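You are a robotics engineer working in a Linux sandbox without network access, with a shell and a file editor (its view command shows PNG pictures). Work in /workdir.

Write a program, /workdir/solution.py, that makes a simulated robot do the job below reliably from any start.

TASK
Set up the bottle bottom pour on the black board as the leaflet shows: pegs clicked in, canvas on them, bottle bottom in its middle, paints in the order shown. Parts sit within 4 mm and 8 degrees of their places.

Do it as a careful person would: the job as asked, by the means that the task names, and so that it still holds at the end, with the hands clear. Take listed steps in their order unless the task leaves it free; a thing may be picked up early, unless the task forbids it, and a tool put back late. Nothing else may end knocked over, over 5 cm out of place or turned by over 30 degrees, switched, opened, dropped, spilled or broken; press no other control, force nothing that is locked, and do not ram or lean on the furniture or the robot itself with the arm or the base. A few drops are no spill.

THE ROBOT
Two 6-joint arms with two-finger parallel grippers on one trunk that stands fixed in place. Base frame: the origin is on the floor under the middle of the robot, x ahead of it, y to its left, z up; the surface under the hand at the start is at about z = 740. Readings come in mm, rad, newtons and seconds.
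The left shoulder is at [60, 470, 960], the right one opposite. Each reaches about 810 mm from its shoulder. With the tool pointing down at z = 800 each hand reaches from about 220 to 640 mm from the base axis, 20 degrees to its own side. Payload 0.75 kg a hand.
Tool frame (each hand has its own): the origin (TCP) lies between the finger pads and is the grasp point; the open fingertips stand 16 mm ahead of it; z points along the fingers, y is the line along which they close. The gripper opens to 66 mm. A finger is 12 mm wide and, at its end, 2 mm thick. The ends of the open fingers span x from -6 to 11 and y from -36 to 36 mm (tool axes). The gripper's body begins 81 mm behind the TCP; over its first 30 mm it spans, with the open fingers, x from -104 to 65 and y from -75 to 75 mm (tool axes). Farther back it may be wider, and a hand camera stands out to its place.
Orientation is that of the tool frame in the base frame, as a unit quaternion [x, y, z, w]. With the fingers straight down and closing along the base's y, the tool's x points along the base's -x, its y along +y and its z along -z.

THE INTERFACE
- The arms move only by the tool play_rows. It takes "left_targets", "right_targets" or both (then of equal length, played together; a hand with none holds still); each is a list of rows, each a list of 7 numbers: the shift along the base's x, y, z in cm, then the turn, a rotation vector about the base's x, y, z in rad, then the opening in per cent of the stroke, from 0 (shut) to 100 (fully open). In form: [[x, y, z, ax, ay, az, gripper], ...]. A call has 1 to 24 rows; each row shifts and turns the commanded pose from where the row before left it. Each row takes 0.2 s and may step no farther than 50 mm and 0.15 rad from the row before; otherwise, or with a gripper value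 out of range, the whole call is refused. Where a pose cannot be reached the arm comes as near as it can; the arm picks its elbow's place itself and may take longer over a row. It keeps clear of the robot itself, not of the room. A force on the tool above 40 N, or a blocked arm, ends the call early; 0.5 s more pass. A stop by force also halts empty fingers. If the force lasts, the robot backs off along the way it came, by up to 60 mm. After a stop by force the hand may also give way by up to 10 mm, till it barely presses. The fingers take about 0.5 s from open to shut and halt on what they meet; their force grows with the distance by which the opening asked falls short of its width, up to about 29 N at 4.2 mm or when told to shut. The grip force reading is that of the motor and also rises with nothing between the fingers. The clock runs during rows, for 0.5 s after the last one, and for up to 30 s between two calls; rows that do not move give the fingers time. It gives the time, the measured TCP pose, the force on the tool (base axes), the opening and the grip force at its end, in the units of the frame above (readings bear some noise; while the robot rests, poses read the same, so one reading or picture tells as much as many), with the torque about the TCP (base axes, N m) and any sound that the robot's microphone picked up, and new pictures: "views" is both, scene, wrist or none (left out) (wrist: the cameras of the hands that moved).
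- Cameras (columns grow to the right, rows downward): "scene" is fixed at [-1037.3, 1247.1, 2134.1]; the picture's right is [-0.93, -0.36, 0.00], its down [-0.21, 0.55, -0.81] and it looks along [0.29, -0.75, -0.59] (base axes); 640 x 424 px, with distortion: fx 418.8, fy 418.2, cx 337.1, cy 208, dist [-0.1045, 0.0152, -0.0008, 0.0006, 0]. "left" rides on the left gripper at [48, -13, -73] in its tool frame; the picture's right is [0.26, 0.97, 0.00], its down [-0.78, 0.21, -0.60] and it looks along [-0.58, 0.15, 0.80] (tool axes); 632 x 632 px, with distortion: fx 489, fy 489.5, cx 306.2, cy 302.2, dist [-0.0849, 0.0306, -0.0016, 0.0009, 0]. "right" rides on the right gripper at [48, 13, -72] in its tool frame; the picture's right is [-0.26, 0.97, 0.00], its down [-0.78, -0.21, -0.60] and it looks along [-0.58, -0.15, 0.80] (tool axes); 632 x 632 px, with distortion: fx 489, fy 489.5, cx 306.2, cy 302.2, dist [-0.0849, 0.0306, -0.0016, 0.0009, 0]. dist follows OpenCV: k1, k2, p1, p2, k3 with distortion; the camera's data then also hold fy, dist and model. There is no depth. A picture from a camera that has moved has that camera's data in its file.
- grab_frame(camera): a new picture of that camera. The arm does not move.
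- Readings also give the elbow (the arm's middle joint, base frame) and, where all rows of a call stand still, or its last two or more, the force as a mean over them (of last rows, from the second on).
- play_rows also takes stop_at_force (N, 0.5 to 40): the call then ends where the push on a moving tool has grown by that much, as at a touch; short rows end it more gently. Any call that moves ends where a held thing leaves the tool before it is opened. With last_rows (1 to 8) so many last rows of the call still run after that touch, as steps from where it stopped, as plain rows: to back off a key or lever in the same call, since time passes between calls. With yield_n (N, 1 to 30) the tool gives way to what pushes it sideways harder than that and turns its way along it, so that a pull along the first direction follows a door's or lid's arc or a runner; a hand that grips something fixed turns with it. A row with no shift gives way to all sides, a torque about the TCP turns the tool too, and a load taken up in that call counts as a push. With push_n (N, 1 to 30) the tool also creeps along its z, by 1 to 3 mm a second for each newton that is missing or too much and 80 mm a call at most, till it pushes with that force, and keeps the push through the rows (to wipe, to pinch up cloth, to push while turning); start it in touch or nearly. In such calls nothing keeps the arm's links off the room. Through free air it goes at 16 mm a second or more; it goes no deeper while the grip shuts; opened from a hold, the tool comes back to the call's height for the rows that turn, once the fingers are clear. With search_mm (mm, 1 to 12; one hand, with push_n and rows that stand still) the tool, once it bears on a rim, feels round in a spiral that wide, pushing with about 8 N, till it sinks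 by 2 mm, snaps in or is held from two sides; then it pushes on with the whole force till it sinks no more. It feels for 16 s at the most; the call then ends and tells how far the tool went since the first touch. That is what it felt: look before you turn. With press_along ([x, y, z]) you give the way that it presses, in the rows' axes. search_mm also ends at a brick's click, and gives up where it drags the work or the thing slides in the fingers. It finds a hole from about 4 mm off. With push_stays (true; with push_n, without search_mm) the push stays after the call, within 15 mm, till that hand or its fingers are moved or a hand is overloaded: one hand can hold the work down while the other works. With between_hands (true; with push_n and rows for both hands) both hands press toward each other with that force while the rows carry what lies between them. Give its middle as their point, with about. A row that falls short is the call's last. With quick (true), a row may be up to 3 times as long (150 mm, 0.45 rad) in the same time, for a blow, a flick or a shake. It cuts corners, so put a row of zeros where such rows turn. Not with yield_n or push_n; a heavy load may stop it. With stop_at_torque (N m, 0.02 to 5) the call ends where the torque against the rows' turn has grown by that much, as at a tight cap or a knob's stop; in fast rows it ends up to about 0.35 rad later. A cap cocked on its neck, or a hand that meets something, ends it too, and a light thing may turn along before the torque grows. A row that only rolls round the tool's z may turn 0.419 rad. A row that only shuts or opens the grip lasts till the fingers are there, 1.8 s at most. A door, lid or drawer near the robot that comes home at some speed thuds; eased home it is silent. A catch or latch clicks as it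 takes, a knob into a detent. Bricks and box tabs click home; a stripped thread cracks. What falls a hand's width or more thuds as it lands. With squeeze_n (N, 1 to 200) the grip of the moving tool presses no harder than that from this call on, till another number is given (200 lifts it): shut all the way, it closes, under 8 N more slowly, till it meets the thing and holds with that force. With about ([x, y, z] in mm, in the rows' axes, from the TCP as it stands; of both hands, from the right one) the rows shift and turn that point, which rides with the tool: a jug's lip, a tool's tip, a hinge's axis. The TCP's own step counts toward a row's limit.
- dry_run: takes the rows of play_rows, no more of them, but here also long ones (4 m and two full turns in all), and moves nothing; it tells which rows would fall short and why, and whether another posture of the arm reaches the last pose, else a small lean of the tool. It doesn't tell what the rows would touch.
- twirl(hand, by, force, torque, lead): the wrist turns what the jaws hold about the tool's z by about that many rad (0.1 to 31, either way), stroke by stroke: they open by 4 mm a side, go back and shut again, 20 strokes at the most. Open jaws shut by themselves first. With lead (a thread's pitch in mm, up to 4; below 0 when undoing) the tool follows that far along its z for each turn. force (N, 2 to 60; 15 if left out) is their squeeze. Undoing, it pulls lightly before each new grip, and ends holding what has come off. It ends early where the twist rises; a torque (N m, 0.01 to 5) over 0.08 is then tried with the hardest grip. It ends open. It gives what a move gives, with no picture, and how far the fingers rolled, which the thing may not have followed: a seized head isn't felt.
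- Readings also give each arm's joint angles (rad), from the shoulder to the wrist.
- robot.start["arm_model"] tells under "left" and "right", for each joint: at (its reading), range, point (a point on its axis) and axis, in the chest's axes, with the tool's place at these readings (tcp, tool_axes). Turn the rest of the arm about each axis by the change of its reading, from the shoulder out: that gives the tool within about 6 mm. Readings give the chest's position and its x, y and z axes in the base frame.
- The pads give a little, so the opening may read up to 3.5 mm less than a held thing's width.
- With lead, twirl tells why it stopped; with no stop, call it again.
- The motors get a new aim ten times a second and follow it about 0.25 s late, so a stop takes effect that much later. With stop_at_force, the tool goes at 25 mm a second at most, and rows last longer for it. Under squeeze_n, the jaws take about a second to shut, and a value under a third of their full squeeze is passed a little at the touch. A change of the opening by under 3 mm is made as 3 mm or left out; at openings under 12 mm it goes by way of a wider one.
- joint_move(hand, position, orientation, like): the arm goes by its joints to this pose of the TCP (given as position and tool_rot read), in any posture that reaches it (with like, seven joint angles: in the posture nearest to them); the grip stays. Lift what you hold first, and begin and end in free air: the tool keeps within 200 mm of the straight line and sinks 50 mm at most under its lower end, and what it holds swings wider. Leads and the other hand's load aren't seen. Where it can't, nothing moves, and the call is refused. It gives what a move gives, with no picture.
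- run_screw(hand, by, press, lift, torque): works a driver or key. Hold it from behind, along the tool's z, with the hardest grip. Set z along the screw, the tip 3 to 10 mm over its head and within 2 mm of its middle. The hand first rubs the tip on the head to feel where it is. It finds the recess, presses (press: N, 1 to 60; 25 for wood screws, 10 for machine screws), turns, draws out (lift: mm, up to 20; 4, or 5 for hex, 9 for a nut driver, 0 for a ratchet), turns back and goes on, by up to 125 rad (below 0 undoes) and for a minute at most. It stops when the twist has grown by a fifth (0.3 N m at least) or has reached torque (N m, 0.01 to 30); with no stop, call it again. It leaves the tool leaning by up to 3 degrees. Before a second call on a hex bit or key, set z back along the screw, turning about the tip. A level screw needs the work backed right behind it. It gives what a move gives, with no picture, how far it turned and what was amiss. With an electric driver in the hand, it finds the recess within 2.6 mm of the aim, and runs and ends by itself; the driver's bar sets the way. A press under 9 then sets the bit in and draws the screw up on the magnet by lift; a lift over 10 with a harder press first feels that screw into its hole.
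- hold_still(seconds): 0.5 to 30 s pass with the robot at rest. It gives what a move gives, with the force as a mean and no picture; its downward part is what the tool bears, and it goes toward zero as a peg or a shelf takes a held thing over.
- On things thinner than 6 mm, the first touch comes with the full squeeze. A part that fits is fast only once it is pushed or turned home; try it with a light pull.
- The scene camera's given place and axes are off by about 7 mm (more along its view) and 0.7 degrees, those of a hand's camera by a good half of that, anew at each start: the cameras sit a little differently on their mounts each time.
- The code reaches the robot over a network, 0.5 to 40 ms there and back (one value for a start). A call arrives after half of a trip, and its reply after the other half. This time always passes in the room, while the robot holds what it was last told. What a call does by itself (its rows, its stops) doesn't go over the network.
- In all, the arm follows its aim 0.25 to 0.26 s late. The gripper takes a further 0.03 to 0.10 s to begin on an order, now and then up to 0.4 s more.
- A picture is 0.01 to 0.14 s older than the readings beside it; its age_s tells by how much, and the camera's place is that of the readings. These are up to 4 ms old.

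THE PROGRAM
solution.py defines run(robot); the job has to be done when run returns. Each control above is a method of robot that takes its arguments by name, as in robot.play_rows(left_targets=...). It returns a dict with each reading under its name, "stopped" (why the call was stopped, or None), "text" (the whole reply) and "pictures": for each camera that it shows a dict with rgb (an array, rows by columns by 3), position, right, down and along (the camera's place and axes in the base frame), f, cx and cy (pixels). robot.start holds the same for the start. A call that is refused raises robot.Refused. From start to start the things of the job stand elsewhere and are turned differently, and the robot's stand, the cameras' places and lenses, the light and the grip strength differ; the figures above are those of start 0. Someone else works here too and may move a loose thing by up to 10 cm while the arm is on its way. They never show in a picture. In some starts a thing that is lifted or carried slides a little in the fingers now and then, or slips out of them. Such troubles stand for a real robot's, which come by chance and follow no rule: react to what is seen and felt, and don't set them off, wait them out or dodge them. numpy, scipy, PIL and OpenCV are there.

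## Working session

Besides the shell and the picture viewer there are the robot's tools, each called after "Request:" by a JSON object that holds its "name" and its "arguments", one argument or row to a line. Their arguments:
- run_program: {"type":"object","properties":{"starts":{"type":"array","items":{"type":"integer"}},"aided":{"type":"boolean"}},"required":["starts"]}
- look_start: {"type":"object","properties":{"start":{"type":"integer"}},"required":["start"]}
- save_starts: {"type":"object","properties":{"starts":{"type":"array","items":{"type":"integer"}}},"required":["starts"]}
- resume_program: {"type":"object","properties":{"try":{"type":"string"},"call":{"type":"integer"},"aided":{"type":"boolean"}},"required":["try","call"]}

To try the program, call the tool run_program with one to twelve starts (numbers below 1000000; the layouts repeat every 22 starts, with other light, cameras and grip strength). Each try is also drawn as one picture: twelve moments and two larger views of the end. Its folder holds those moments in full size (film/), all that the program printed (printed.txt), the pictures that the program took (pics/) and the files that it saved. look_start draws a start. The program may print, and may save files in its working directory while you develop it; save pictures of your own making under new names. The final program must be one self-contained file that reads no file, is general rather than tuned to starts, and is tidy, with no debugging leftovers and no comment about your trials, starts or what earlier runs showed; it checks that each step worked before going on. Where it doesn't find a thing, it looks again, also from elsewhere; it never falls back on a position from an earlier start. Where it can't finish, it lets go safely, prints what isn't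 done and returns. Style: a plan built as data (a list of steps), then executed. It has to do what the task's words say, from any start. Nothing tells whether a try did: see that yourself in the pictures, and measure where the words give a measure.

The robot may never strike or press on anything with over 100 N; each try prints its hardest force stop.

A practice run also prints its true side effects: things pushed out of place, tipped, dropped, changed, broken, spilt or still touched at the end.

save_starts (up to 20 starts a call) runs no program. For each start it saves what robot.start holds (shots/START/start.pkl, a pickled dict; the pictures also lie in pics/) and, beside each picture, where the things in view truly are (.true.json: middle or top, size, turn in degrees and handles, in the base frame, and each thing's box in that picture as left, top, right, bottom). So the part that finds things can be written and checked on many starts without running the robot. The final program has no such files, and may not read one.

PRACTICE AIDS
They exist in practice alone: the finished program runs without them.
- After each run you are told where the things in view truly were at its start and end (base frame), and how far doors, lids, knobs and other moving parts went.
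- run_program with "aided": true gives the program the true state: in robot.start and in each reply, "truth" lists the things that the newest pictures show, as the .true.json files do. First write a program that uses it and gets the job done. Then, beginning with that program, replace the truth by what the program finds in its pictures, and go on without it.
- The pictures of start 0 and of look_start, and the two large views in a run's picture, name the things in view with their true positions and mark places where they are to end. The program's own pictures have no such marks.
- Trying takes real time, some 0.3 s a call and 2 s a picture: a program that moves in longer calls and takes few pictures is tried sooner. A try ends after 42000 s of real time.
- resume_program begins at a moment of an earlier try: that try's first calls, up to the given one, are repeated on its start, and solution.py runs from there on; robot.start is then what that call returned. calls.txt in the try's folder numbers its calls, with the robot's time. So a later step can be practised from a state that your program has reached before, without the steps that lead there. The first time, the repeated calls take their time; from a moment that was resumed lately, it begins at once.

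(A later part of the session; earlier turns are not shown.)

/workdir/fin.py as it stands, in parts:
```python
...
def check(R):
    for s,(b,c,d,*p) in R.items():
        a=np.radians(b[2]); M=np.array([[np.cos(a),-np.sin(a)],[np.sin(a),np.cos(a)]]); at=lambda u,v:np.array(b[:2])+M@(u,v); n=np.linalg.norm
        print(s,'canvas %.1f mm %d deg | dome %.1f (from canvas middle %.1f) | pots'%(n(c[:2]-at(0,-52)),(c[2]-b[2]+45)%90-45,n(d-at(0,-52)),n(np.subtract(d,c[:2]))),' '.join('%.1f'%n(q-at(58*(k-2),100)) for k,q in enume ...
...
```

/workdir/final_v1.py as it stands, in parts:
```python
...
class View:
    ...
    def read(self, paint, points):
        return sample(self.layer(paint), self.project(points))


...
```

View /tmp/end_a.png

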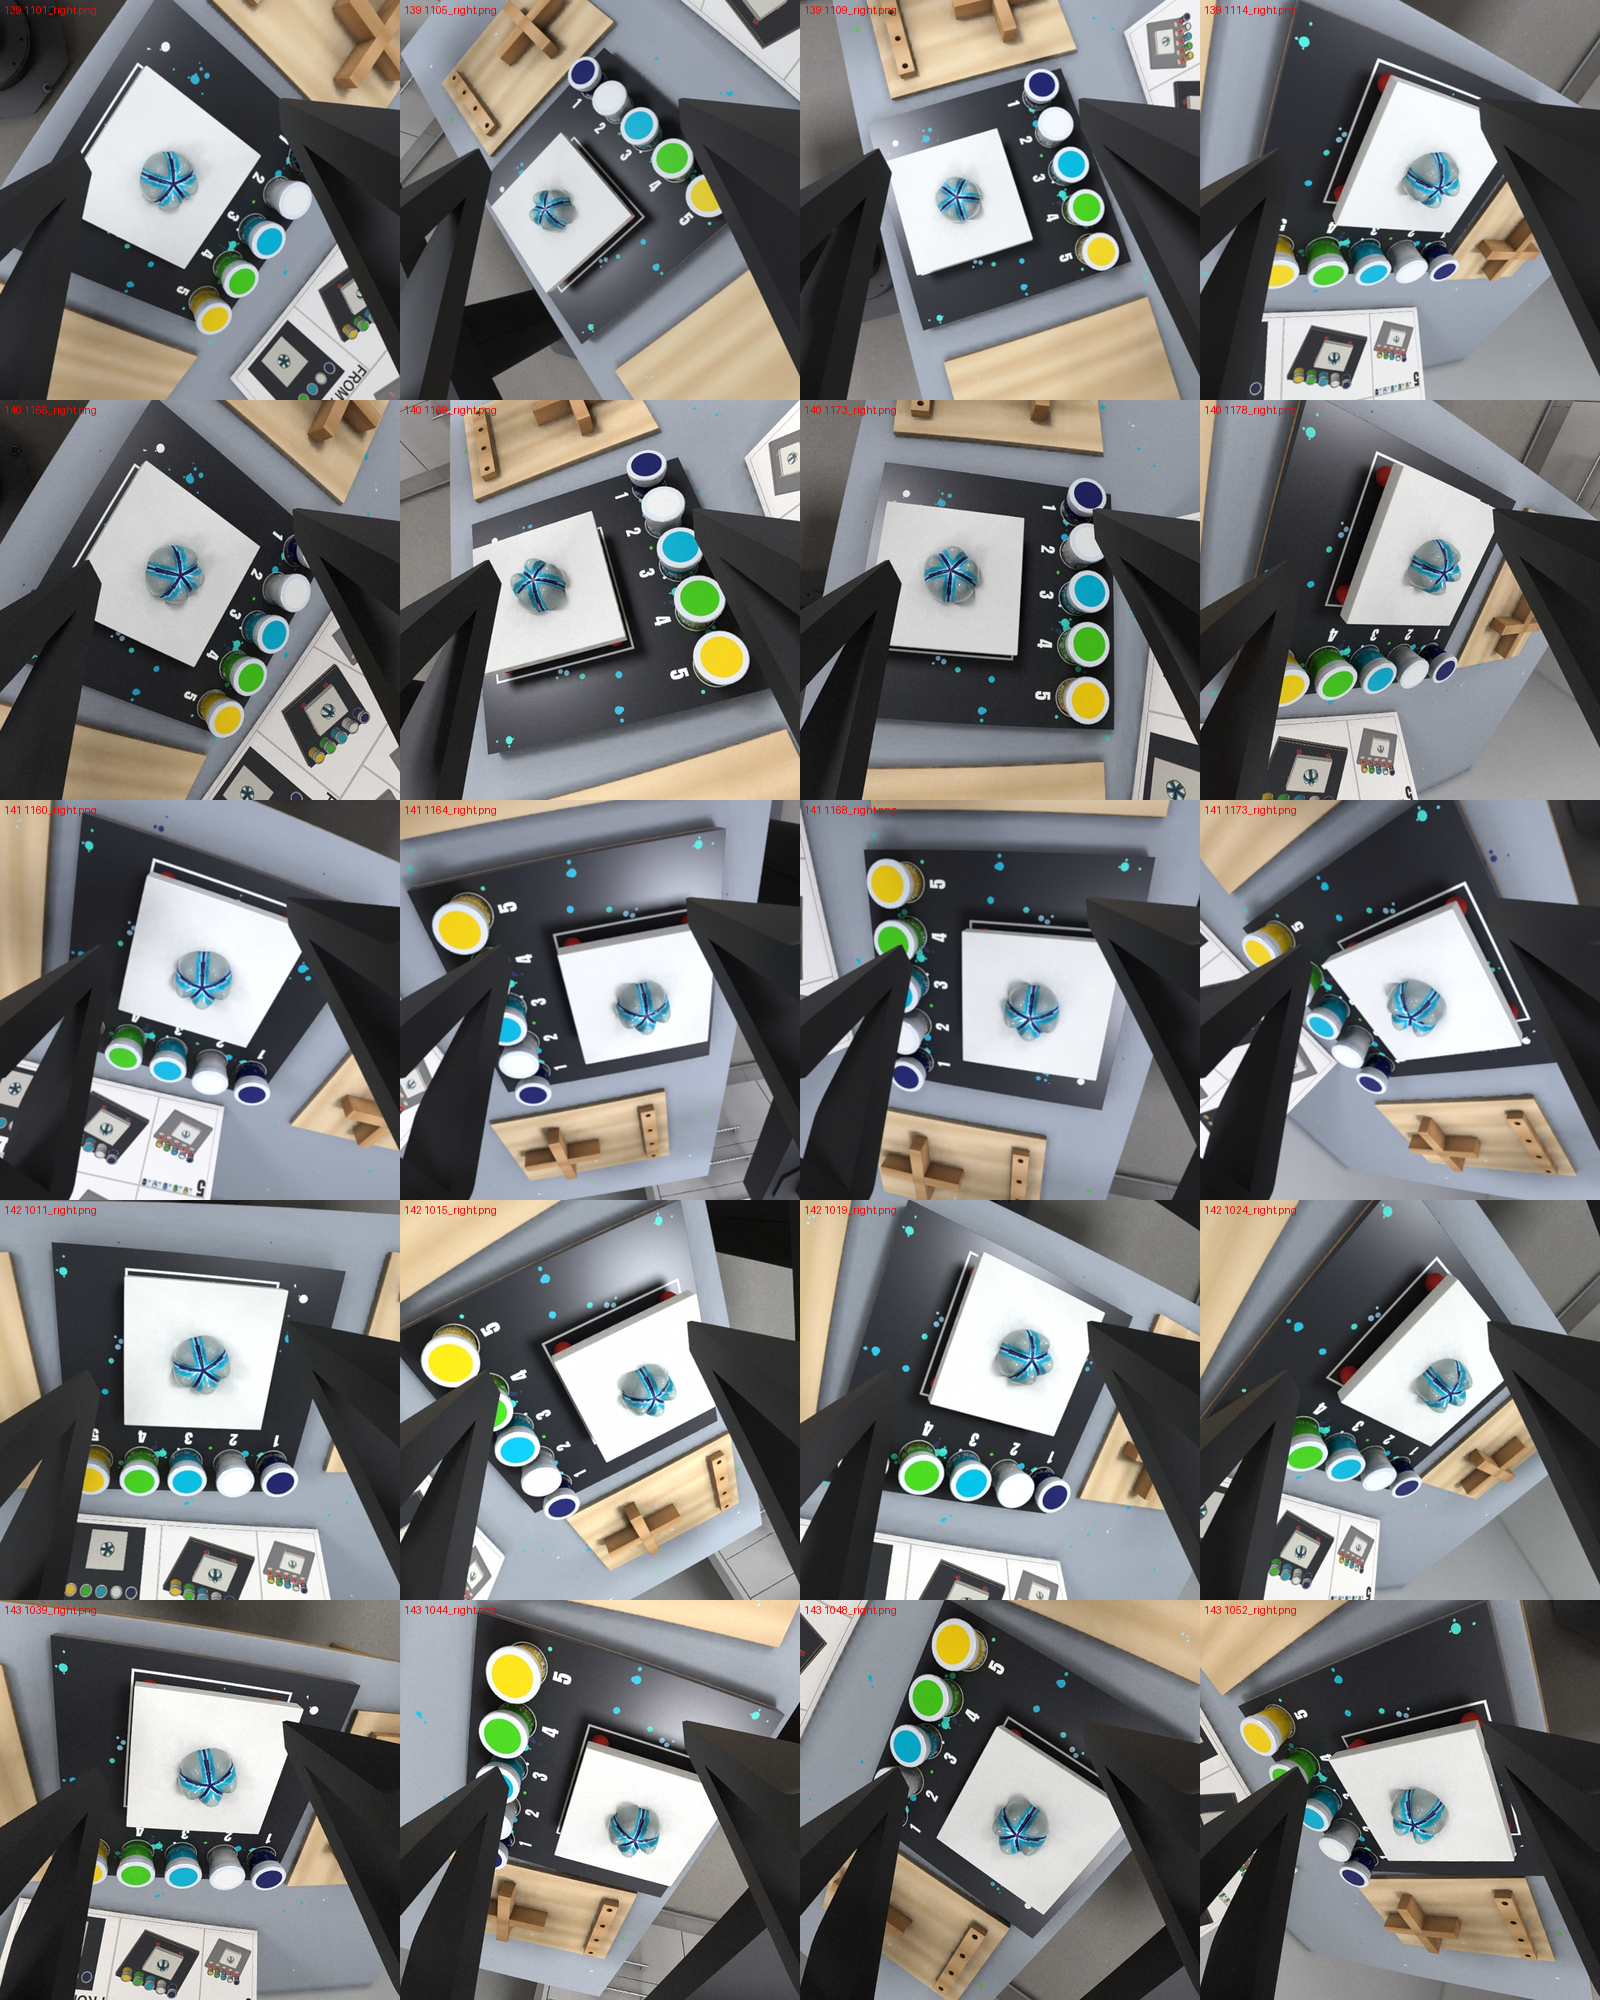

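View /tmp/end_b.png

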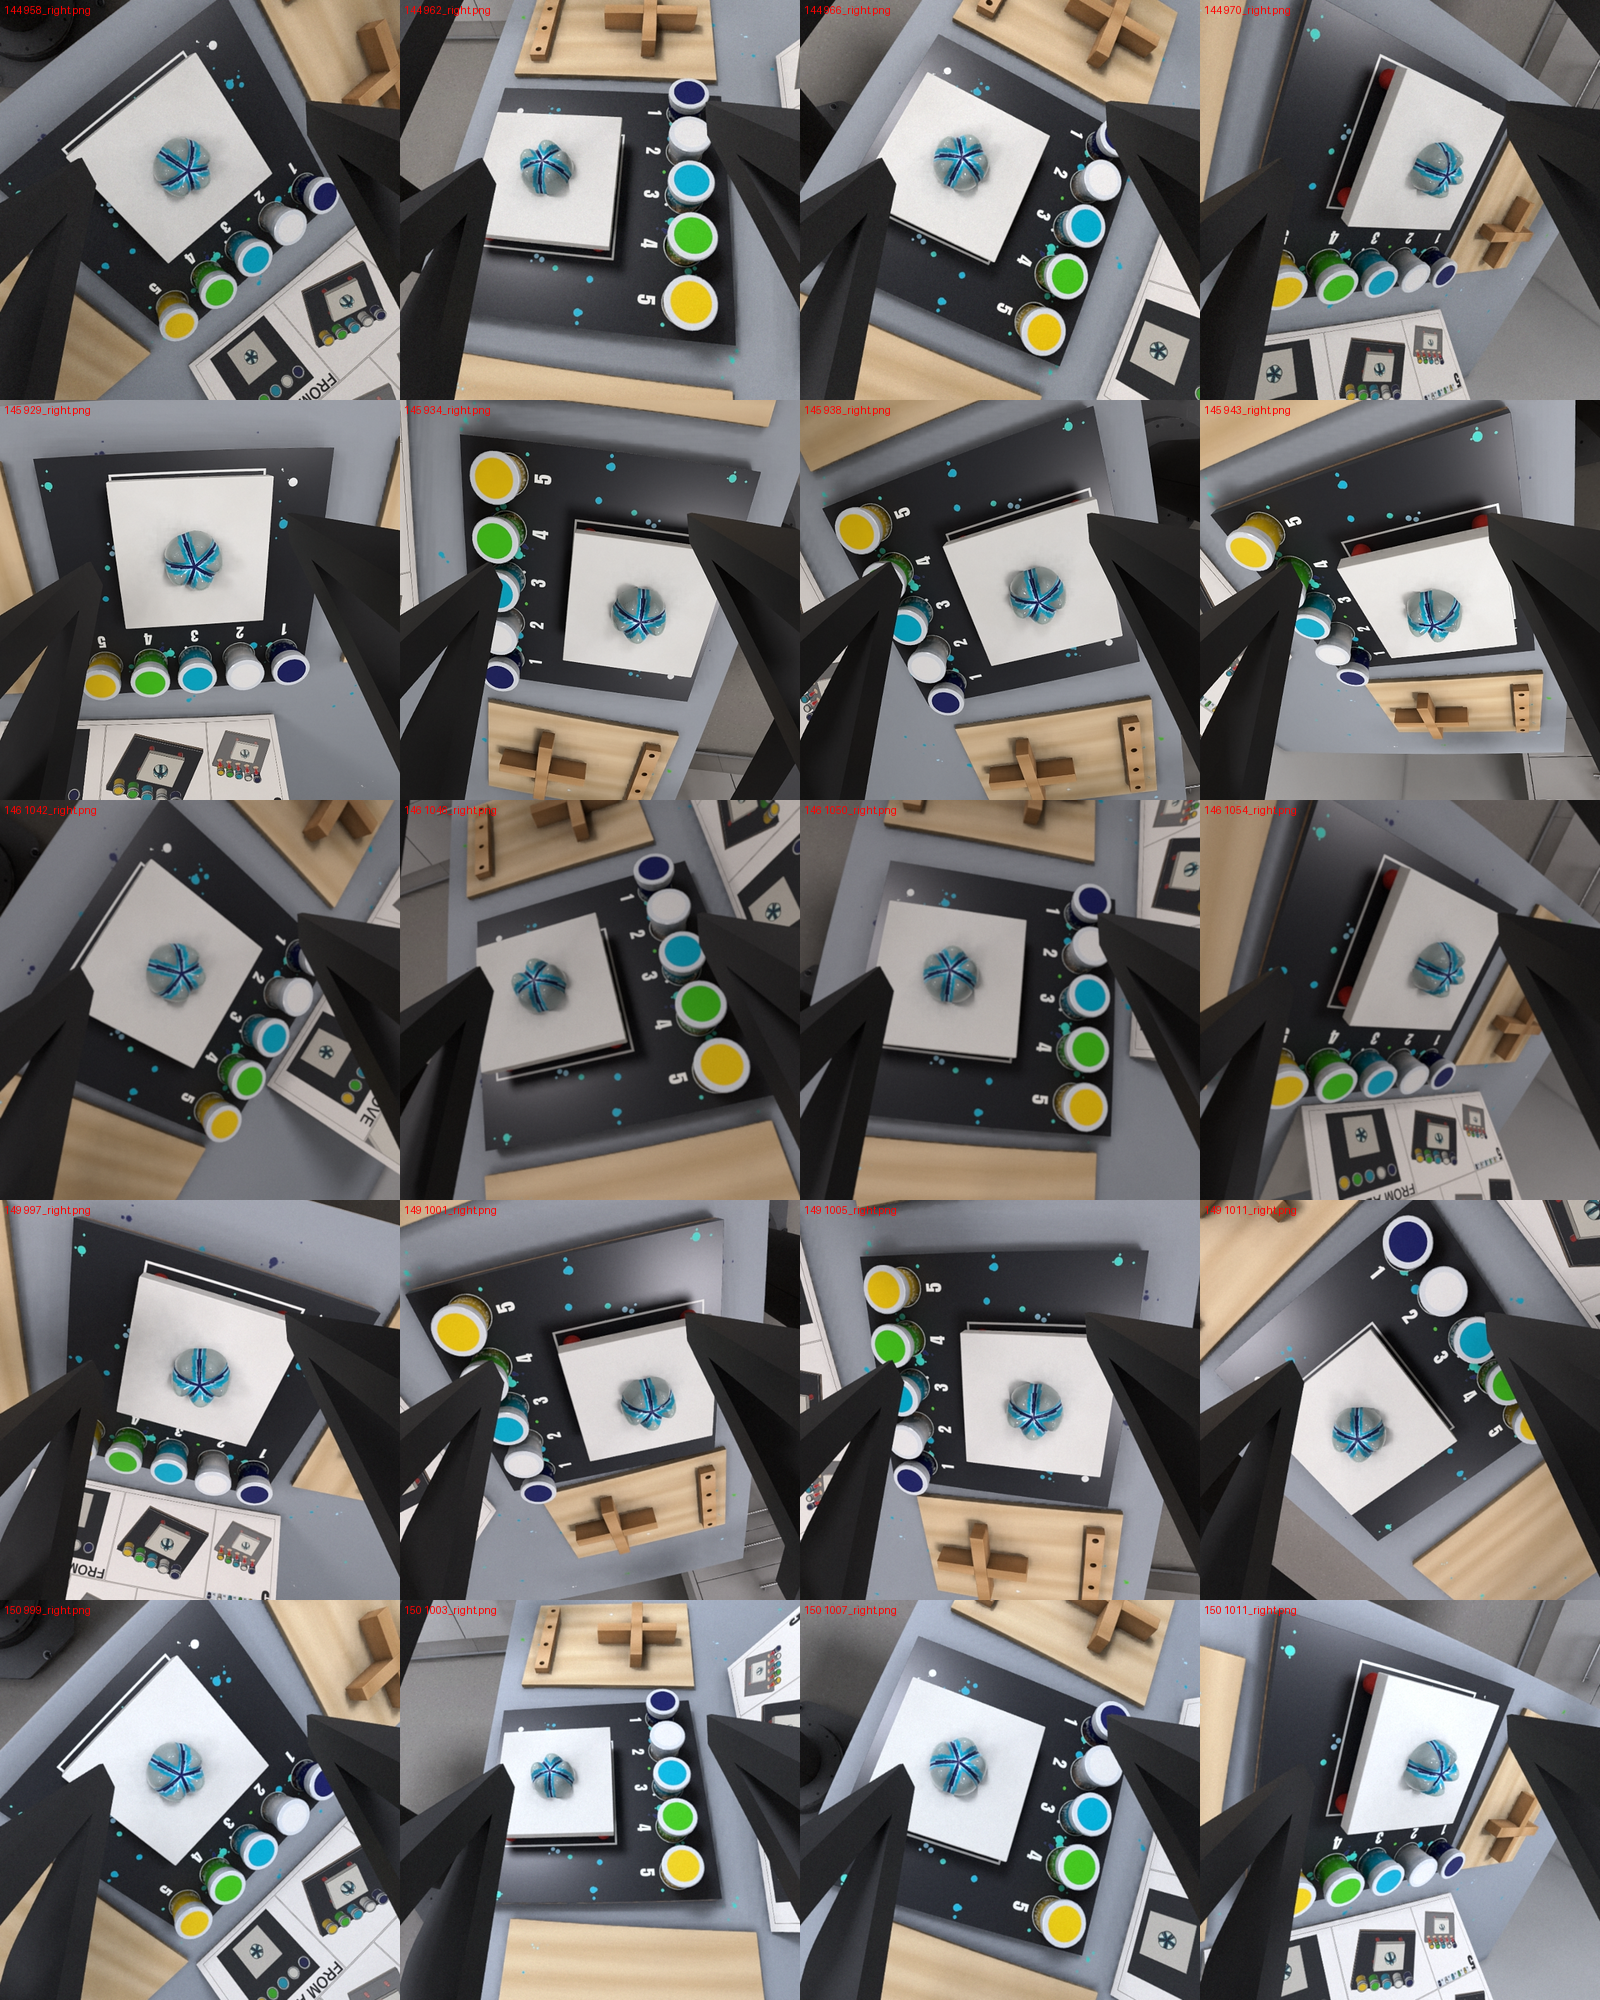

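```bash
cd /workdir && python3 - <<'E'
from fin import check
N=(float('nan'),)*2
check({
139:[(474,14,-88),(422,12,-88),(423,12),(570,133),(572,75),(575,18),(577,-41),(578,-99)],
140:[(498,50,-90),(446,50,-90),(448,49),(597,167),(598,107),(598,50),(598,-8),(597,-65)],
141:[(450,-2,-89),(398,-3,-89),(400,-3),(547,116),(549,58),(549,1),(550,-57),(552,-116)],
142:[(446,-6,-94),(394,-3,-94),(394,-2),(554,102),(551,45),(545,-14),(543,-71),(538,-130)],
143:[(421,64,-91),(368,66,-91),(368,66),(523,177),(523,120),(521,62),(520,3),(517,-54)],
144:[(448,0,-90),(397,0,-90),(398,1),(548,117),(548,59),(548,1),(549,-57),(547,-117)],
145:[(448,-50,-90),(395,-50,-90),(395,-50),(547,66),N,N,N,(547,-166)],
146:[(460,33,-91),(408,33,-90),N,(561,147),(562,90),N,(559,-26),(559,-84)],
149:[(462,-91,-93),(409,-88,-94),(407,-87),(569,19),(566,-38),(561,-96),(559,-155),(555,-213)],
150:[(527,-10,-89),(476,-10,-89),(476,-12),(626,109),(627,50),(628,-7),(629,-66),(629,-124)]})
E
ls runs/049_start145/film; cat runs/049_start145/pics/929_right.json; echo; sed -n 1,222p p/30_view.py
```

```text
139 canvas 0.2 mm 0 deg | dome 1.0 (from canvas middle 1.0) | pots 0.4 0.5 1.2 1.2 0.6
140 canvas 0.0 mm 0 deg | dome 2.2 (from canvas middle 2.2) | pots 1.4 1.0 0.0 0.0 1.4
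141 canvas 0.1 mm 0 deg | dome 2.0 (from canvas middle 2.0) | pots 1.0 0.3 1.6 1.6 0.2
142 canvas 0.6 mm 0 deg | dome 0.4 (from canvas middle 1.0) | pots 0.8 1.2 1.3 1.3 1.3
143 canvas 1.5 mm 0 deg | dome 1.5 (from canvas middle 0.0) | pots 1.2 1.0 0.3 1.3 2.0
144 canvas 1.0 mm 0 deg | dome 2.2 (from canvas middle 1.4) | pots 1.0 1.0 1.0 1.4 1.4
145 canvas 1.0 mm 0 deg | dome 1.0 (from canvas middle 0.0) | pots 1.0 nan nan nan 1.0
146 canvas 0.9 mm 1 deg | dome nan (from canvas middle nan) | pots 1.0 1.3 nan 0.7 1.3
149 canvas 1.1 mm -1 deg | dome 3.3 (from canvas middle 2.2) | pots 1.2 1.1 0.9 0.9 1.2
150 canvas 1.3 mm 0 deg | dome 1.5 (from canvas middle 2.0) | pots 1.6 1.1 1.6 1.0 0.2
00_0s.png
01_36s.png
02_72s.png
03_121s.png
04_171s.png
05_258s.png
06_356s.png
07_491s.png
08_641s.png
09_791s.png
10_926s.png
11_1064s.png
{"position": [302.3, -73.7, 1091.4], "right": [0.044, 0.9938, 0.1027], "down": [0.9256, -0.0792, 0.3701], "along": [0.3759, 0.0788, -0.9233], "f": 489.0, "cx": 306.2, "cy": 302.2, "fy": 489.5, "dist": [-0.0849, 0.0306, -0.0016, 0.0009, 0], "model": "radial", "age_s": 0.053}
# ------------------------------------------------------------------------------ pictures

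def nominal_mount(hand):
    """Pose of a hand's camera (x right, y down, z ahead) in the tool frame, as designed."""
    side = SIDES[hand]
    return (shift(48.2, -12.7 * side, -72) @ turn(2, rad(165.15) * side) @ turn(1, rad(36.64))
            @ turn(2, rad(-90)))


def sample(image, pixels):
    """Values of a float image at pixel places; NaN outside of it."""
    flat = np.nan_to_num(pixels, nan=-9).reshape(-1, 2).astype(np.float32)
    padded = np.vstack([flat, np.zeros((-len(flat) % 1024 or 1024, 2), np.float32)])
    values = cv2.remap(image, padded.reshape(-1, 1024, 2), None, cv2.INTER_LINEAR,
                       borderMode=cv2.BORDER_CONSTANT, borderValue=(np.nan,) * 4)
    tail = image.shape[2:]
    return values.reshape(-1, *tail)[:len(flat)].reshape(pixels.shape[:-1] + tail)


class View:
    """A picture of a hand camera with the pose that it was taken from."""

    def __init__(self, picture, tool, mount, gap):
        self.rgb = np.asarray(picture['rgb'], np.uint8)
        self.lens = np.array([[picture['f'], 0, picture['cx']],
                              [0, picture.get('fy', picture['f']), picture['cy']], [0, 0, 1]])
        self.distortion = np.array(picture.get('dist', np.zeros(5)), float)
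        self.pose, self.layers = tool @ mount, {}
        hidden = np.zeros(self.rgb.shape[:2], np.uint8)
        for side in (1, -1):
            corners = self.project(carry(tool, finger_corners(gap, side)[:48]), clip=False)
            cv2.fillConvexPoly(hidden, cv2.convexHull(corners.round().astype(np.int32)), 1)
        self.fingers = cv2.dilate(hidden, np.ones((7, 7), np.uint8)) > 0

    @property
    def eye(self):
        return self.pose[:3, 3]

    def within(self, frame):
        """The same view, placed in another frame."""
        view = copy.copy(self)
        view.pose = inverse(frame) @ self.pose
        return view

    def project(self, points, clip=True):
        """Pixel places of points; NaN for those far outside the field of view."""
        local = (np.asarray(points, float) - self.eye) @ self.pose[:3, :3]
        depth = np.maximum(local[..., 2], 1e-3)
        x, y = local[..., 0] / depth, local[..., 1] / depth
        k1, k2, p1, p2 = self.distortion[:4]
        square = np.minimum(x * x + y * y, 1.4)
        radial = 1 + k1 * square + k2 * square ** 2
        bent = np.stack([x * radial + 2 * p1 * x * y + p2 * (square + 2 * x * x),
                         y * radial + p1 * (square + 2 * y * y) + 2 * p2 * x * y], -1)
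        pixels = bent * self.lens[[0, 1], [0, 1]] + self.lens[:2, 2]
        return np.where((square < 1.4)[..., None], pixels, np.nan) if clip else pixels

    def layer(self, paint):
        """The float image paint(rgb), with NaN where the fingers hide the scene."""
        if paint not in self.layers:
            image = np.array(paint(self.rgb.astype(np.float32)), np.float32)
            image[self.fingers] = np.nan
            self.layers = dict([*self.layers.items(), (paint, image)][-3:])
        return self.layers[paint]

    def read(self, paint, points):
        return sample(self.layer(paint), self.project(points))


def paleness(rgb):
    return rgb.min(2)


def level_grid(centre, reach, step):
    """Points of a square, level grid: rows run along y, columns along x."""
    ticks = np.arange(-reach, reach + step / 2, step)
    x, y = np.meshgrid(ticks, ticks)
    return np.stack([x, y, 0 * x], -1) + centre


# ------------------------------------------------------------------------------ fitting outlines

@dataclass
class Outline:
    """Points on the contours of a thing, in its frame, with the directions across them.

    A width above 0 marks a bright line of that width; 0 an edge with the thing on the inner side.
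    """
    points: np.ndarray
    across: np.ndarray
    along: np.ndarray
    width: np.ndarray

    def __add__(self, other):
        return Outline(*(np.concatenate(pair) for pair in zip(vars(self).values(),
                                                              vars(other).values())))

    def __getitem__(self, index):
        return Outline(*(part[index] for part in vars(self).values()))

    def at(self, pose):
        rotation = pose[:3, :3].T
        return Outline(carry(pose, self.points), self.across @ rotation, self.along @ rotation,
                       self.width)


def ring(radius, count, z=0.0, width=0.0):
    outward = circle(1, count)
    return Outline(circle(radius, count, z), outward, np.cross(Z, outward), np.full(count, width))


def rectangle(half_x, half_y, count, width=0.0):
    spread = np.linspace(-0.93, 0.93, count)[:, None]
    sides = []
    for outward, along, out, half in ((X, Y, half_x, half_y), (Y, X, half_y, half_x)):
        for sign in (1, -1):
            sides.append(Outline(sign * out * outward + spread * half * along,
                                 np.tile(sign * outward, (count, 1)), np.tile(along, (count, 1)),
                                 np.full(count, width)))
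    return sum(sides[1:], sides[0])


def image_normals(view, outline):
    """Pixels of an outline, its outward normals in the picture, and pixels per mm across it."""
    pixels = view.project(outline.points)
    normals = unit(view.project(outline.points + 0.1 * outline.along) - pixels)[:, ::-1] * [1, -1]
    scale = ((view.project(outline.points + 0.1 * outline.across) - pixels) * normals).sum(1) * 10
    return pixels, normals * np.where(scale < 0, -1, 1)[:, None], abs(scale)


def snap(view, outline, paint, span, contrast):
    """Seeks each point of an outline across it, up to span mm away, in a layer of the view.

    Returns the indices of the points found, their pixels, the normals there, and how many of the
    points were in sight.
    """
    pixels, normals, scale = image_normals(view, outline)
    reach = np.clip(span * view.lens[0, 0] / norm(outline.points - view.eye), 2.0, 45.0)
    flank = np.clip(np.nan_to_num(outline.width * scale) / 2 + 2, 2, 16)
    edge = outline.width == 0
    flank = np.round(np.where(edge, 1.5, flank) * 2).astype(int)
    half, pad = int(2 * reach.max()) + 3, flank.max()
    steps = np.arange(-half - pad, half + pad + 1) / 2
    profiles = sample(view.layer(paint), pixels[:, None] + steps[:, None] * normals[:, None])
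    rows, columns = np.arange(len(pixels))[:, None], np.arange(pad, pad + 2 * half + 1)
    inner = profiles[rows, columns - flank[:, None]]
    outer = profiles[rows, columns + flank[:, None]]
    if profiles.ndim == 3:
        response = norm(inner - outer)
    else:
        response = np.where(edge[:, None], inner - outer,
                            profiles[rows, columns] - np.maximum(inner, outer))
    offsets = steps[columns]
    in_sight = np.isfinite(response[:, half])
    response = np.nan_to_num(response)
    weighted = response * np.clip(1 - 0.6 * (offsets / reach[:, None]) ** 2, 0, None)
    best = np.where(abs(offsets) <= reach[:, None], weighted, 0).argmax(1)
    peak = response[rows[:, 0], best]
    around = abs(np.arange(len(offsets)) - best[:, None]) <= flank[:, None] + 1
    weights = np.clip(response - peak[:, None] / 2, 0, None) * around
    found = np.flatnonzero(in_sight & (peak > contrast))
    shifts = (weights[found] @ offsets) / weights[found].sum(1)
    return found, pixels[found] + shifts[:, None] * normals[found], normals[found], in_sight.sum()


@dataclass
class Fit:
    """The pose that fits best, and how many outline points in sight agree with it."""
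    pose: np.ndarray
    hits: int
    in_sight: int
    points: np.ndarray

    @property
    def share(self):
        return self.hits / max(self.in_sight, 1)

    @property
    def score(self):
        return self.hits / (self.in_sight + 15)


def fit_outline(views, outline_for, pose, freedom, spans, paint, contrast, floor=-math.inf):
    """Moves a pose until the outline lies on what the views show.

    outline_for(eye) gives the outline as seen from a place in the thing's frame. freedom holds
    how far the pose may be expected to shift and turn, in base axes. Nothing shows below floor.
    """
    start, freedom = pose, np.array(freedom, float)
    for span in spans:
        matches, in_sight = [], 0
        for view in views:
            outline = outline_for(carry(inverse(pose), view.eye))
            outline = outline[carry(pose, outline.points)[:, 2] > floor]
            if not len(outline.points):
                continue
            found, pixels, normals, count = snap(view, outline.at(pose), paint, span, contrast)
            in_sight += count
            if len(found):
                matches.append((view, outline.points[found], pixels, normals))
        if not matches:
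            return Fit(start, 0, in_sight, np.zeros((0, 3)))
        for _ in range(4):
            rows, misses, tolerances = [], [], []
            for view, points, pixels, normals in matches:
                points = carry(pose, points)
                here = view.project(points, clip=False)
                slope = np.stack([((view.project(points + 0.1 * axis, clip=False) - here)
                                   * normals).sum(1) * 10 for axis in np.eye(3)], 1)
                rows.append(np.c_[slope, np.cross(points - pose[:3, 3], slope)] * freedom)
                misses.append(((pixels - here) * normals).sum(1))
                tolerances.append(np.maximum(norm(slope) * span / 3, 0.6))
            rows, misses, tolerances = map(np.concatenate, (rows, misses, tolerances))
            weights = 1 / (tolerances ** 2 + misses ** 2)
            information = rows.T @ (rows * weights[:, None]) + np.eye(6)
            pull = rows.T @ (weights * misses) - difference(pose, start) / np.maximum(freedom, 1e-6)
            pose = displaced(pose, np.linalg.solve(information, pull) * freedom)
    agree = abs(misses) < np.maximum(tolerances * 1.5, 1.2)
    points = np.concatenate([match[1] for match in matches])[agree]
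    return Fit(pose, int(agree.sum()), int(in_sight), points)
```

View /workdir/runs/049_start145/film.png

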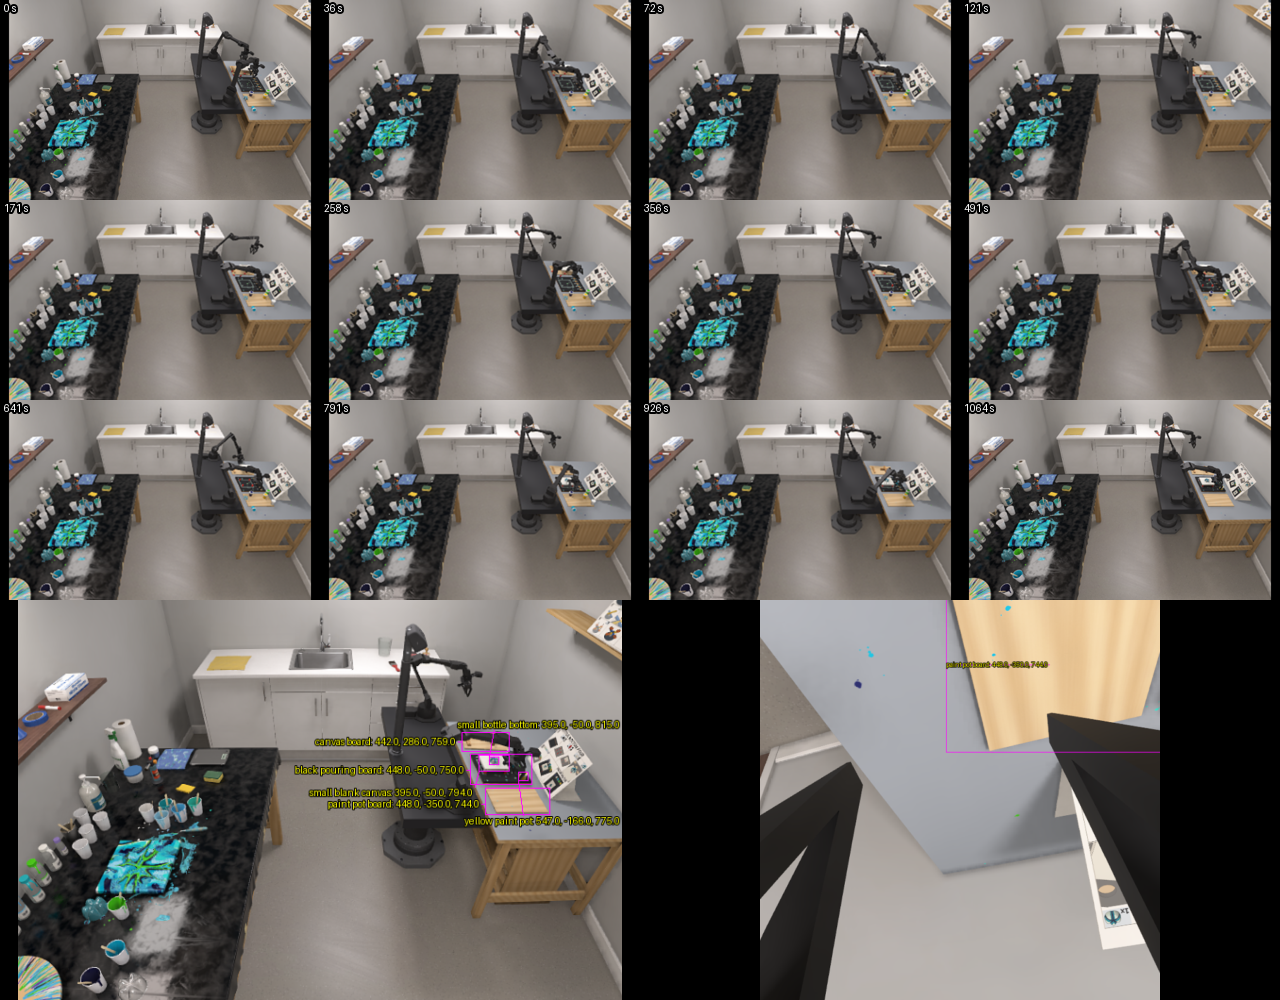

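View /workdir/runs/049_start146/film.png

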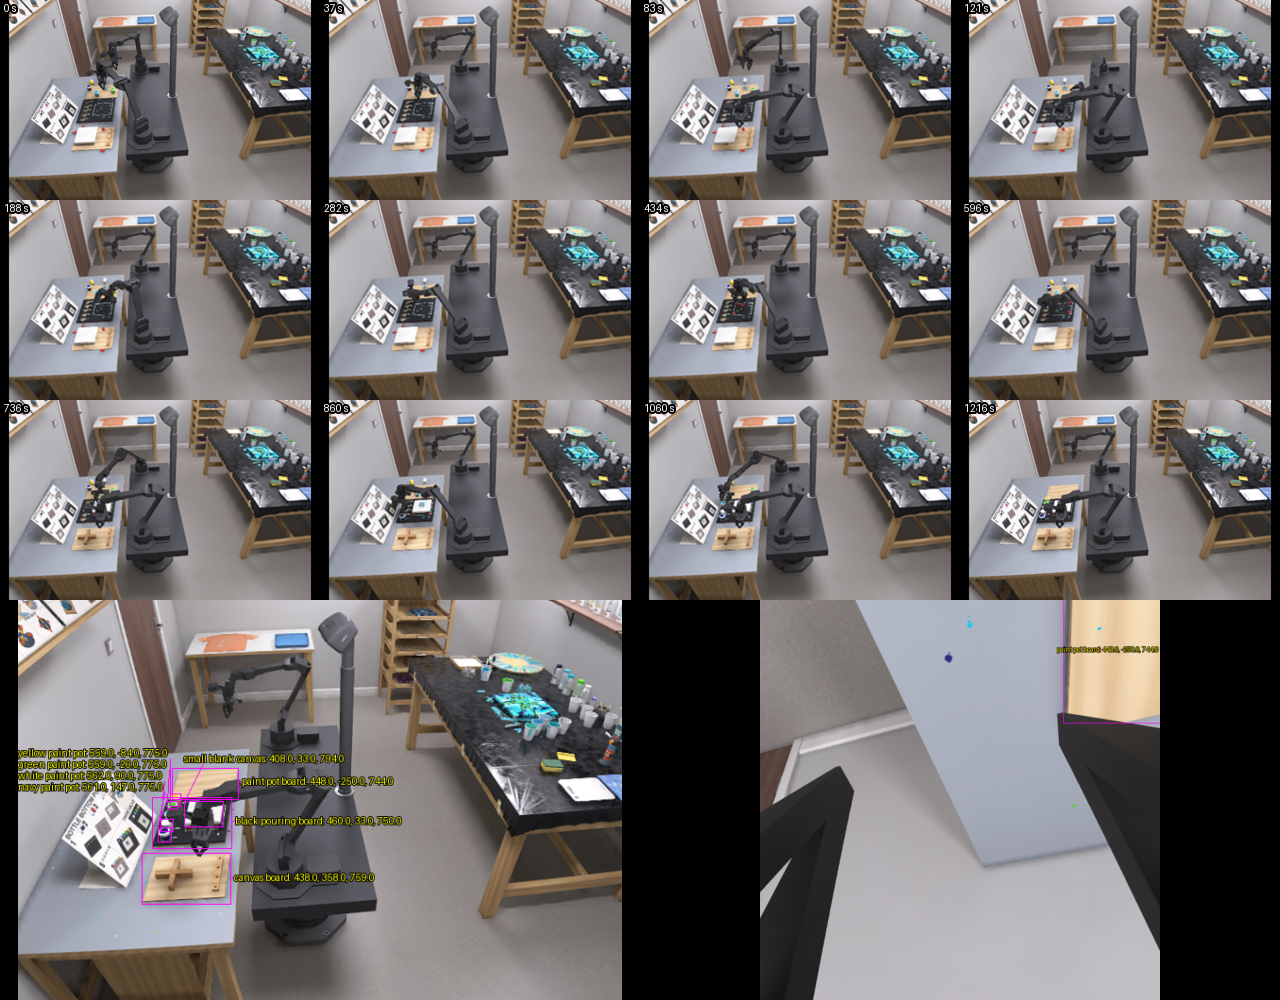

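```bash
cd /workdir && tail -4 runs/049_start145/calls.txt; tail -4 runs/049_start146/calls.txt; cmp solution.py final_v1.py && cat > solution.py <<'E'
def run(robot):
    """Probe: lifts the arm that hides the board from the room camera and looks."""
    s = robot.start
    print({k: s[k] for k in s if k.endswith('position')})
    for _ in range(1):
        r = robot.play_rows(left_targets=[[0, 0, 3, 0, 0, 0, 100]] * 6 + [[0, 0, 0, 0, 0, 0, 100]] * 2,
                            right_targets=[[0, 0, 3, 0, 0, 0, 100]] * 6 + [[0, 0, 0, 0, 0, 0, 100]] * 2,
                            views='both')
    for t in r.get('truth', []):
        print(t)
E
```

```text
885 1060.0 s grab_frame
886 1061.5 s joint_move
887 1062.7 s joint_move
888 1063.6 s play_rows
993 1212.7 s grab_frame
994 1214.2 s joint_move
995 1215.5 s joint_move
996 1216.4 s play_rows
```

Request:
{"name": "resume_program", "arguments": {
  "try": "049_start145",
  "call": 888,
  "aided": true
}}

```text
start 145: the program ran to its end; ended at 1066 s after 1 calls; force stops 0; side effects: none; picture: runs/050_start145/film.png
truly, at the start (base frame, mm): black pouring board middle [448.0, -50.0, 750.0], turned -90.0 degrees; small blank canvas middle [492.0, 283.0, 787.0], turned -93.0 degrees; small bottle bottom middle [306.0, -326.0, 762.0], turned -76.0 degrees; navy paint pot middle [381.0, -277.0, 775.0], turned 93.0 degrees; white paint pot middle [585.0, -429.0, 775.0], turned -161.0 degrees; turquoise paint pot middle [336.0, -511.0, 760.0], turned -158.0 degrees; green paint pot middle [596.0, -245.0, 775.0], turned 92.0 degrees; yellow paint pot middle [535.0, -319.0, 775.0], turned -165.0 degrees; red peg middle [300.0, 145.0, 750.0], turned -156.0 degrees; red peg middle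 [296.0, 237.0, 759.0], turned 142.0 degrees; red peg middle [455.0, 180.0, 758.0], turned 49.0 degrees; red peg middle [383.0, 136.0, 749.0], turned -54.0 degrees; paint pot board middle [448.0, -350.0, 744.0], turned -90.0 degrees; canvas board middle [442.0, 286.0, 759.0], turned -93.0 degrees; pouring leaflet middle [763.0, -143.0, 873.0], turned -94.0 degrees
truly, at the end (base frame, mm): black pouring board middle [448.0, -50.0, 750.0], turned -90.0 degrees; small blank canvas middle [395.0, -50.0, 794.0], turned -90.0 degrees; small bottle bottom middle [395.0, -50.0, 815.0], turned -18.0 degrees; navy paint pot middle [547.0, 66.0, 775.0], turned -94.0 degrees; white paint pot middle [548.0, 8.0, 775.0], turned -24.0 degrees; turquoise paint pot middle [547.0, -50.0, 775.0], turned 63.0 degrees; green paint pot middle [548.0, -107.0, 775.0], turned 127.0 degrees; yellow paint pot middle [547.0, -166.0, 775.0], turned -113.0 degrees
{'left_position': [324.9, 473.8, 1013.2], 'right_position': [329.3, -465.7, 1010.1], 'chest position': [-0.1, -0.1, 959.9]}
{'name': 'black pouring board', 'centre': [448.0, -50.0, 750.0], 'size': [300.0, 300.0, 21.0], 'yaw': -90.0, 'tilt': 0, 'foot_top_z': [740.0, 761.0]}
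{'name': 'small blank canvas', 'centre': [395.0, -50.0, 794.0], 'size': [150.0, 150.0, 17.0], 'yaw': -90.0, 'tilt': 0, 'foot_top_z': [785.0, 803.0]}
{'name': 'small bottle bottom', 'centre': [395.0, -50.0, 815.0], 'size': [56.0, 57.0, 25.0], 'yaw': -18.0, 'tilt': 0, 'foot_top_z': [802.0, 828.0]}
{'name': 'navy paint pot', 'centre': [547.0, 66.0, 775.0], 'size': [47.0, 47.0, 52.0], 'yaw': -94.0, 'tilt': 0, 'foot_top_z': [749.0, 801.0]}
{'name': 'white paint pot', 'centre': [548.0, 8.0, 775.0], 'size': [47.0, 47.0, 52.0], 'yaw': -24.0, 'tilt': 0, 'foot_top_z': [749.0, 801.0]}
{'name': 'turquoise paint pot', 'centre': [547.0, -50.0, 775.0], 'size': [47.0, 47.0, 52.0], 'yaw': 63.0, 'tilt': 0, 'foot_top_z': [749.0, 801.0]}
{'name': 'green paint pot', 'centre': [548.0, -107.0, 775.0], 'size': [47.0, 47.0, 52.0], 'yaw': 127.0, 'tilt': 0, 'foot_top_z': [749.0, 801.0]}
{'name': 'yellow paint pot', 'centre': [547.0, -166.0, 775.0], 'size': [47.0, 47.0, 52.0], 'yaw': -113.0, 'tilt': 0, 'foot_top_z': [749.0, 801.0]}
```

Request:
{"name": "resume_program", "arguments": {
  "try": "049_start146",
  "call": 996,
  "aided": true
}}

```text
start 146: the program ran to its end; ended at 1219 s after 1 calls; force stops 0; side effects: none; picture: runs/051_start146/film.png
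truly, at the start (base frame, mm): black pouring board middle [460.0, 33.0, 750.0], turned -91.0 degrees; small blank canvas middle [488.0, 357.0, 787.0], turned -91.0 degrees; small bottle bottom middle [429.0, -290.0, 762.0], turned 105.0 degrees; navy paint pot middle [582.0, -281.0, 775.0], turned 23.0 degrees; white paint pot middle [448.0, -414.0, 760.0], turned -25.0 degrees; turquoise paint pot middle [490.0, -177.0, 775.0], turned -49.0 degrees; green paint pot middle [340.0, -211.0, 775.0], turned 124.0 degrees; yellow paint pot middle [580.0, -398.0, 761.0], turned 24.0 degrees; red peg middle [546.0, 236.0, 751.0], turned -122.0 degrees; red peg middle [378.0, 274.0, 759.0], turned 29.0 degrees; red peg middle [362.0, 483.0, 749.0], turned 67.0 degrees; red peg middle [608.0, 286.0, 749.0], turned -77.0 degrees; canvas board middle [438.0, 358.0, 759.0], turned -91.0 degrees; paint pot board middle [448.0, -250.0, 744.0], turned -90.0 degrees
truly, at the end (base frame, mm): black pouring board middle [460.0, 33.0, 750.0], turned -91.0 degrees; small blank canvas middle [408.0, 33.0, 794.0], turned -90.0 degrees; small bottle bottom middle [407.0, 33.0, 815.0], turned -19.0 degrees; navy paint pot middle [561.0, 147.0, 775.0], turned 134.0 degrees; white paint pot middle [562.0, 90.0, 775.0], turned 67.0 degrees; turquoise paint pot middle [559.0, 32.0, 775.0], turned 67.0 degrees; green paint pot middle [559.0, -26.0, 775.0], turned -14.0 degrees; yellow paint pot middle [559.0, -84.0, 775.0], turned 173.0 degrees
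{'left_position': [327.1, 464.4, 1011.9], 'right_position': [323.7, -474.9, 1010.0], 'chest position': [0.2, -0.0, 960.1]}
{'name': 'black pouring board', 'centre': [460.0, 33.0, 750.0], 'size': [300.0, 300.0, 21.0], 'yaw': -91.0, 'tilt': 0, 'foot_top_z': [740.0, 761.0]}
{'name': 'small blank canvas', 'centre': [408.0, 33.0, 794.0], 'size': [150.0, 150.0, 17.0], 'yaw': -90.0, 'tilt': 0, 'foot_top_z': [785.0, 803.0]}
{'name': 'small bottle bottom', 'centre': [407.0, 33.0, 815.0], 'size': [56.0, 57.0, 25.0], 'yaw': -19.0, 'tilt': 0, 'foot_top_z': [802.0, 828.0]}
{'name': 'navy paint pot', 'centre': [561.0, 147.0, 775.0], 'size': [47.0, 47.0, 52.0], 'yaw': 134.0, 'tilt': 0, 'foot_top_z': [749.0, 801.0]}
{'name': 'white paint pot', 'centre': [562.0, 90.0, 775.0], 'size': [47.0, 47.0, 52.0], 'yaw': 67.0, 'tilt': 0, 'foot_top_z': [749.0, 801.0]}
{'name': 'turquoise paint pot', 'centre': [559.0, 32.0, 775.0], 'size': [47.0, 47.0, 52.0], 'yaw': 67.0, 'tilt': 0, 'foot_top_z': [749.0, 801.0]}
{'name': 'green paint pot', 'centre': [559.0, -26.0, 775.0], 'size': [47.0, 47.0, 52.0], 'yaw': -14.0, 'tilt': 0, 'foot_top_z': [749.0, 801.0]}
{'name': 'yellow paint pot', 'centre': [559.0, -84.0, 775.0], 'size': [47.0, 47.0, 52.0], 'yaw': 173.0, 'tilt': 0, 'foot_top_z': [749.0, 801.0]}
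```

```bash
cd /workdir && cp final_v1.py solution.py && md5sum solution.py runs/049_start150/solution.py runs/048_start130/solution.py && python3 - <<'E'
from fin import check
check({
145:[(448,-50,-90),(395,-50,-90),(395,-50),(547,66),(548,8),(547,-50),(548,-107),(547,-166)],
146:[(460,33,-91),(408,33,-90),(407,33),(561,147),(562,90),(559,32),(559,-26),(559,-84)]})
import ast; ast.parse(open('solution.py').read()); print('parses')
E
grep -n -E "open\(|truth|pickle|imwrite|\.save\(|np\.load|import " solution.py; grep -n "print(" solution.py; grep -n -i -E "#.*(start [0-9]|trial|run [0-9]|debug|todo)" solution.py
```

```text
90a9ad42a0732cb0db7a9719873a996f  solution.py
90a9ad42a0732cb0db7a9719873a996f  runs/049_start150/solution.py
90a9ad42a0732cb0db7a9719873a996f  runs/048_start130/solution.py
145 canvas 1.0 mm 0 deg | dome 1.0 (from canvas middle 0.0) | pots 1.0 0.0 1.0 1.0 1.0
146 canvas 0.9 mm 1 deg | dome 1.4 (from canvas middle 1.0) | pots 1.0 1.3 1.2 0.7 1.3
parses
7:import contextlib
8:import copy
9:import functools
10:import itertools
11:import math
12:from dataclasses import dataclass
14:import cv2
15:import numpy as np
16:from scipy.optimize import least_squares
17:from scipy.spatial import ConvexHull
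18:from scipy.spatial.transform import Rotation
2254:    print(f'Trying again: {trouble}.')
2276:        print(f'Giving up: {trouble}.')
2280:        print('The pour is set up.')
2282:        print(f'Not in place: {", ".join(undone) or "all parts"}.')
```

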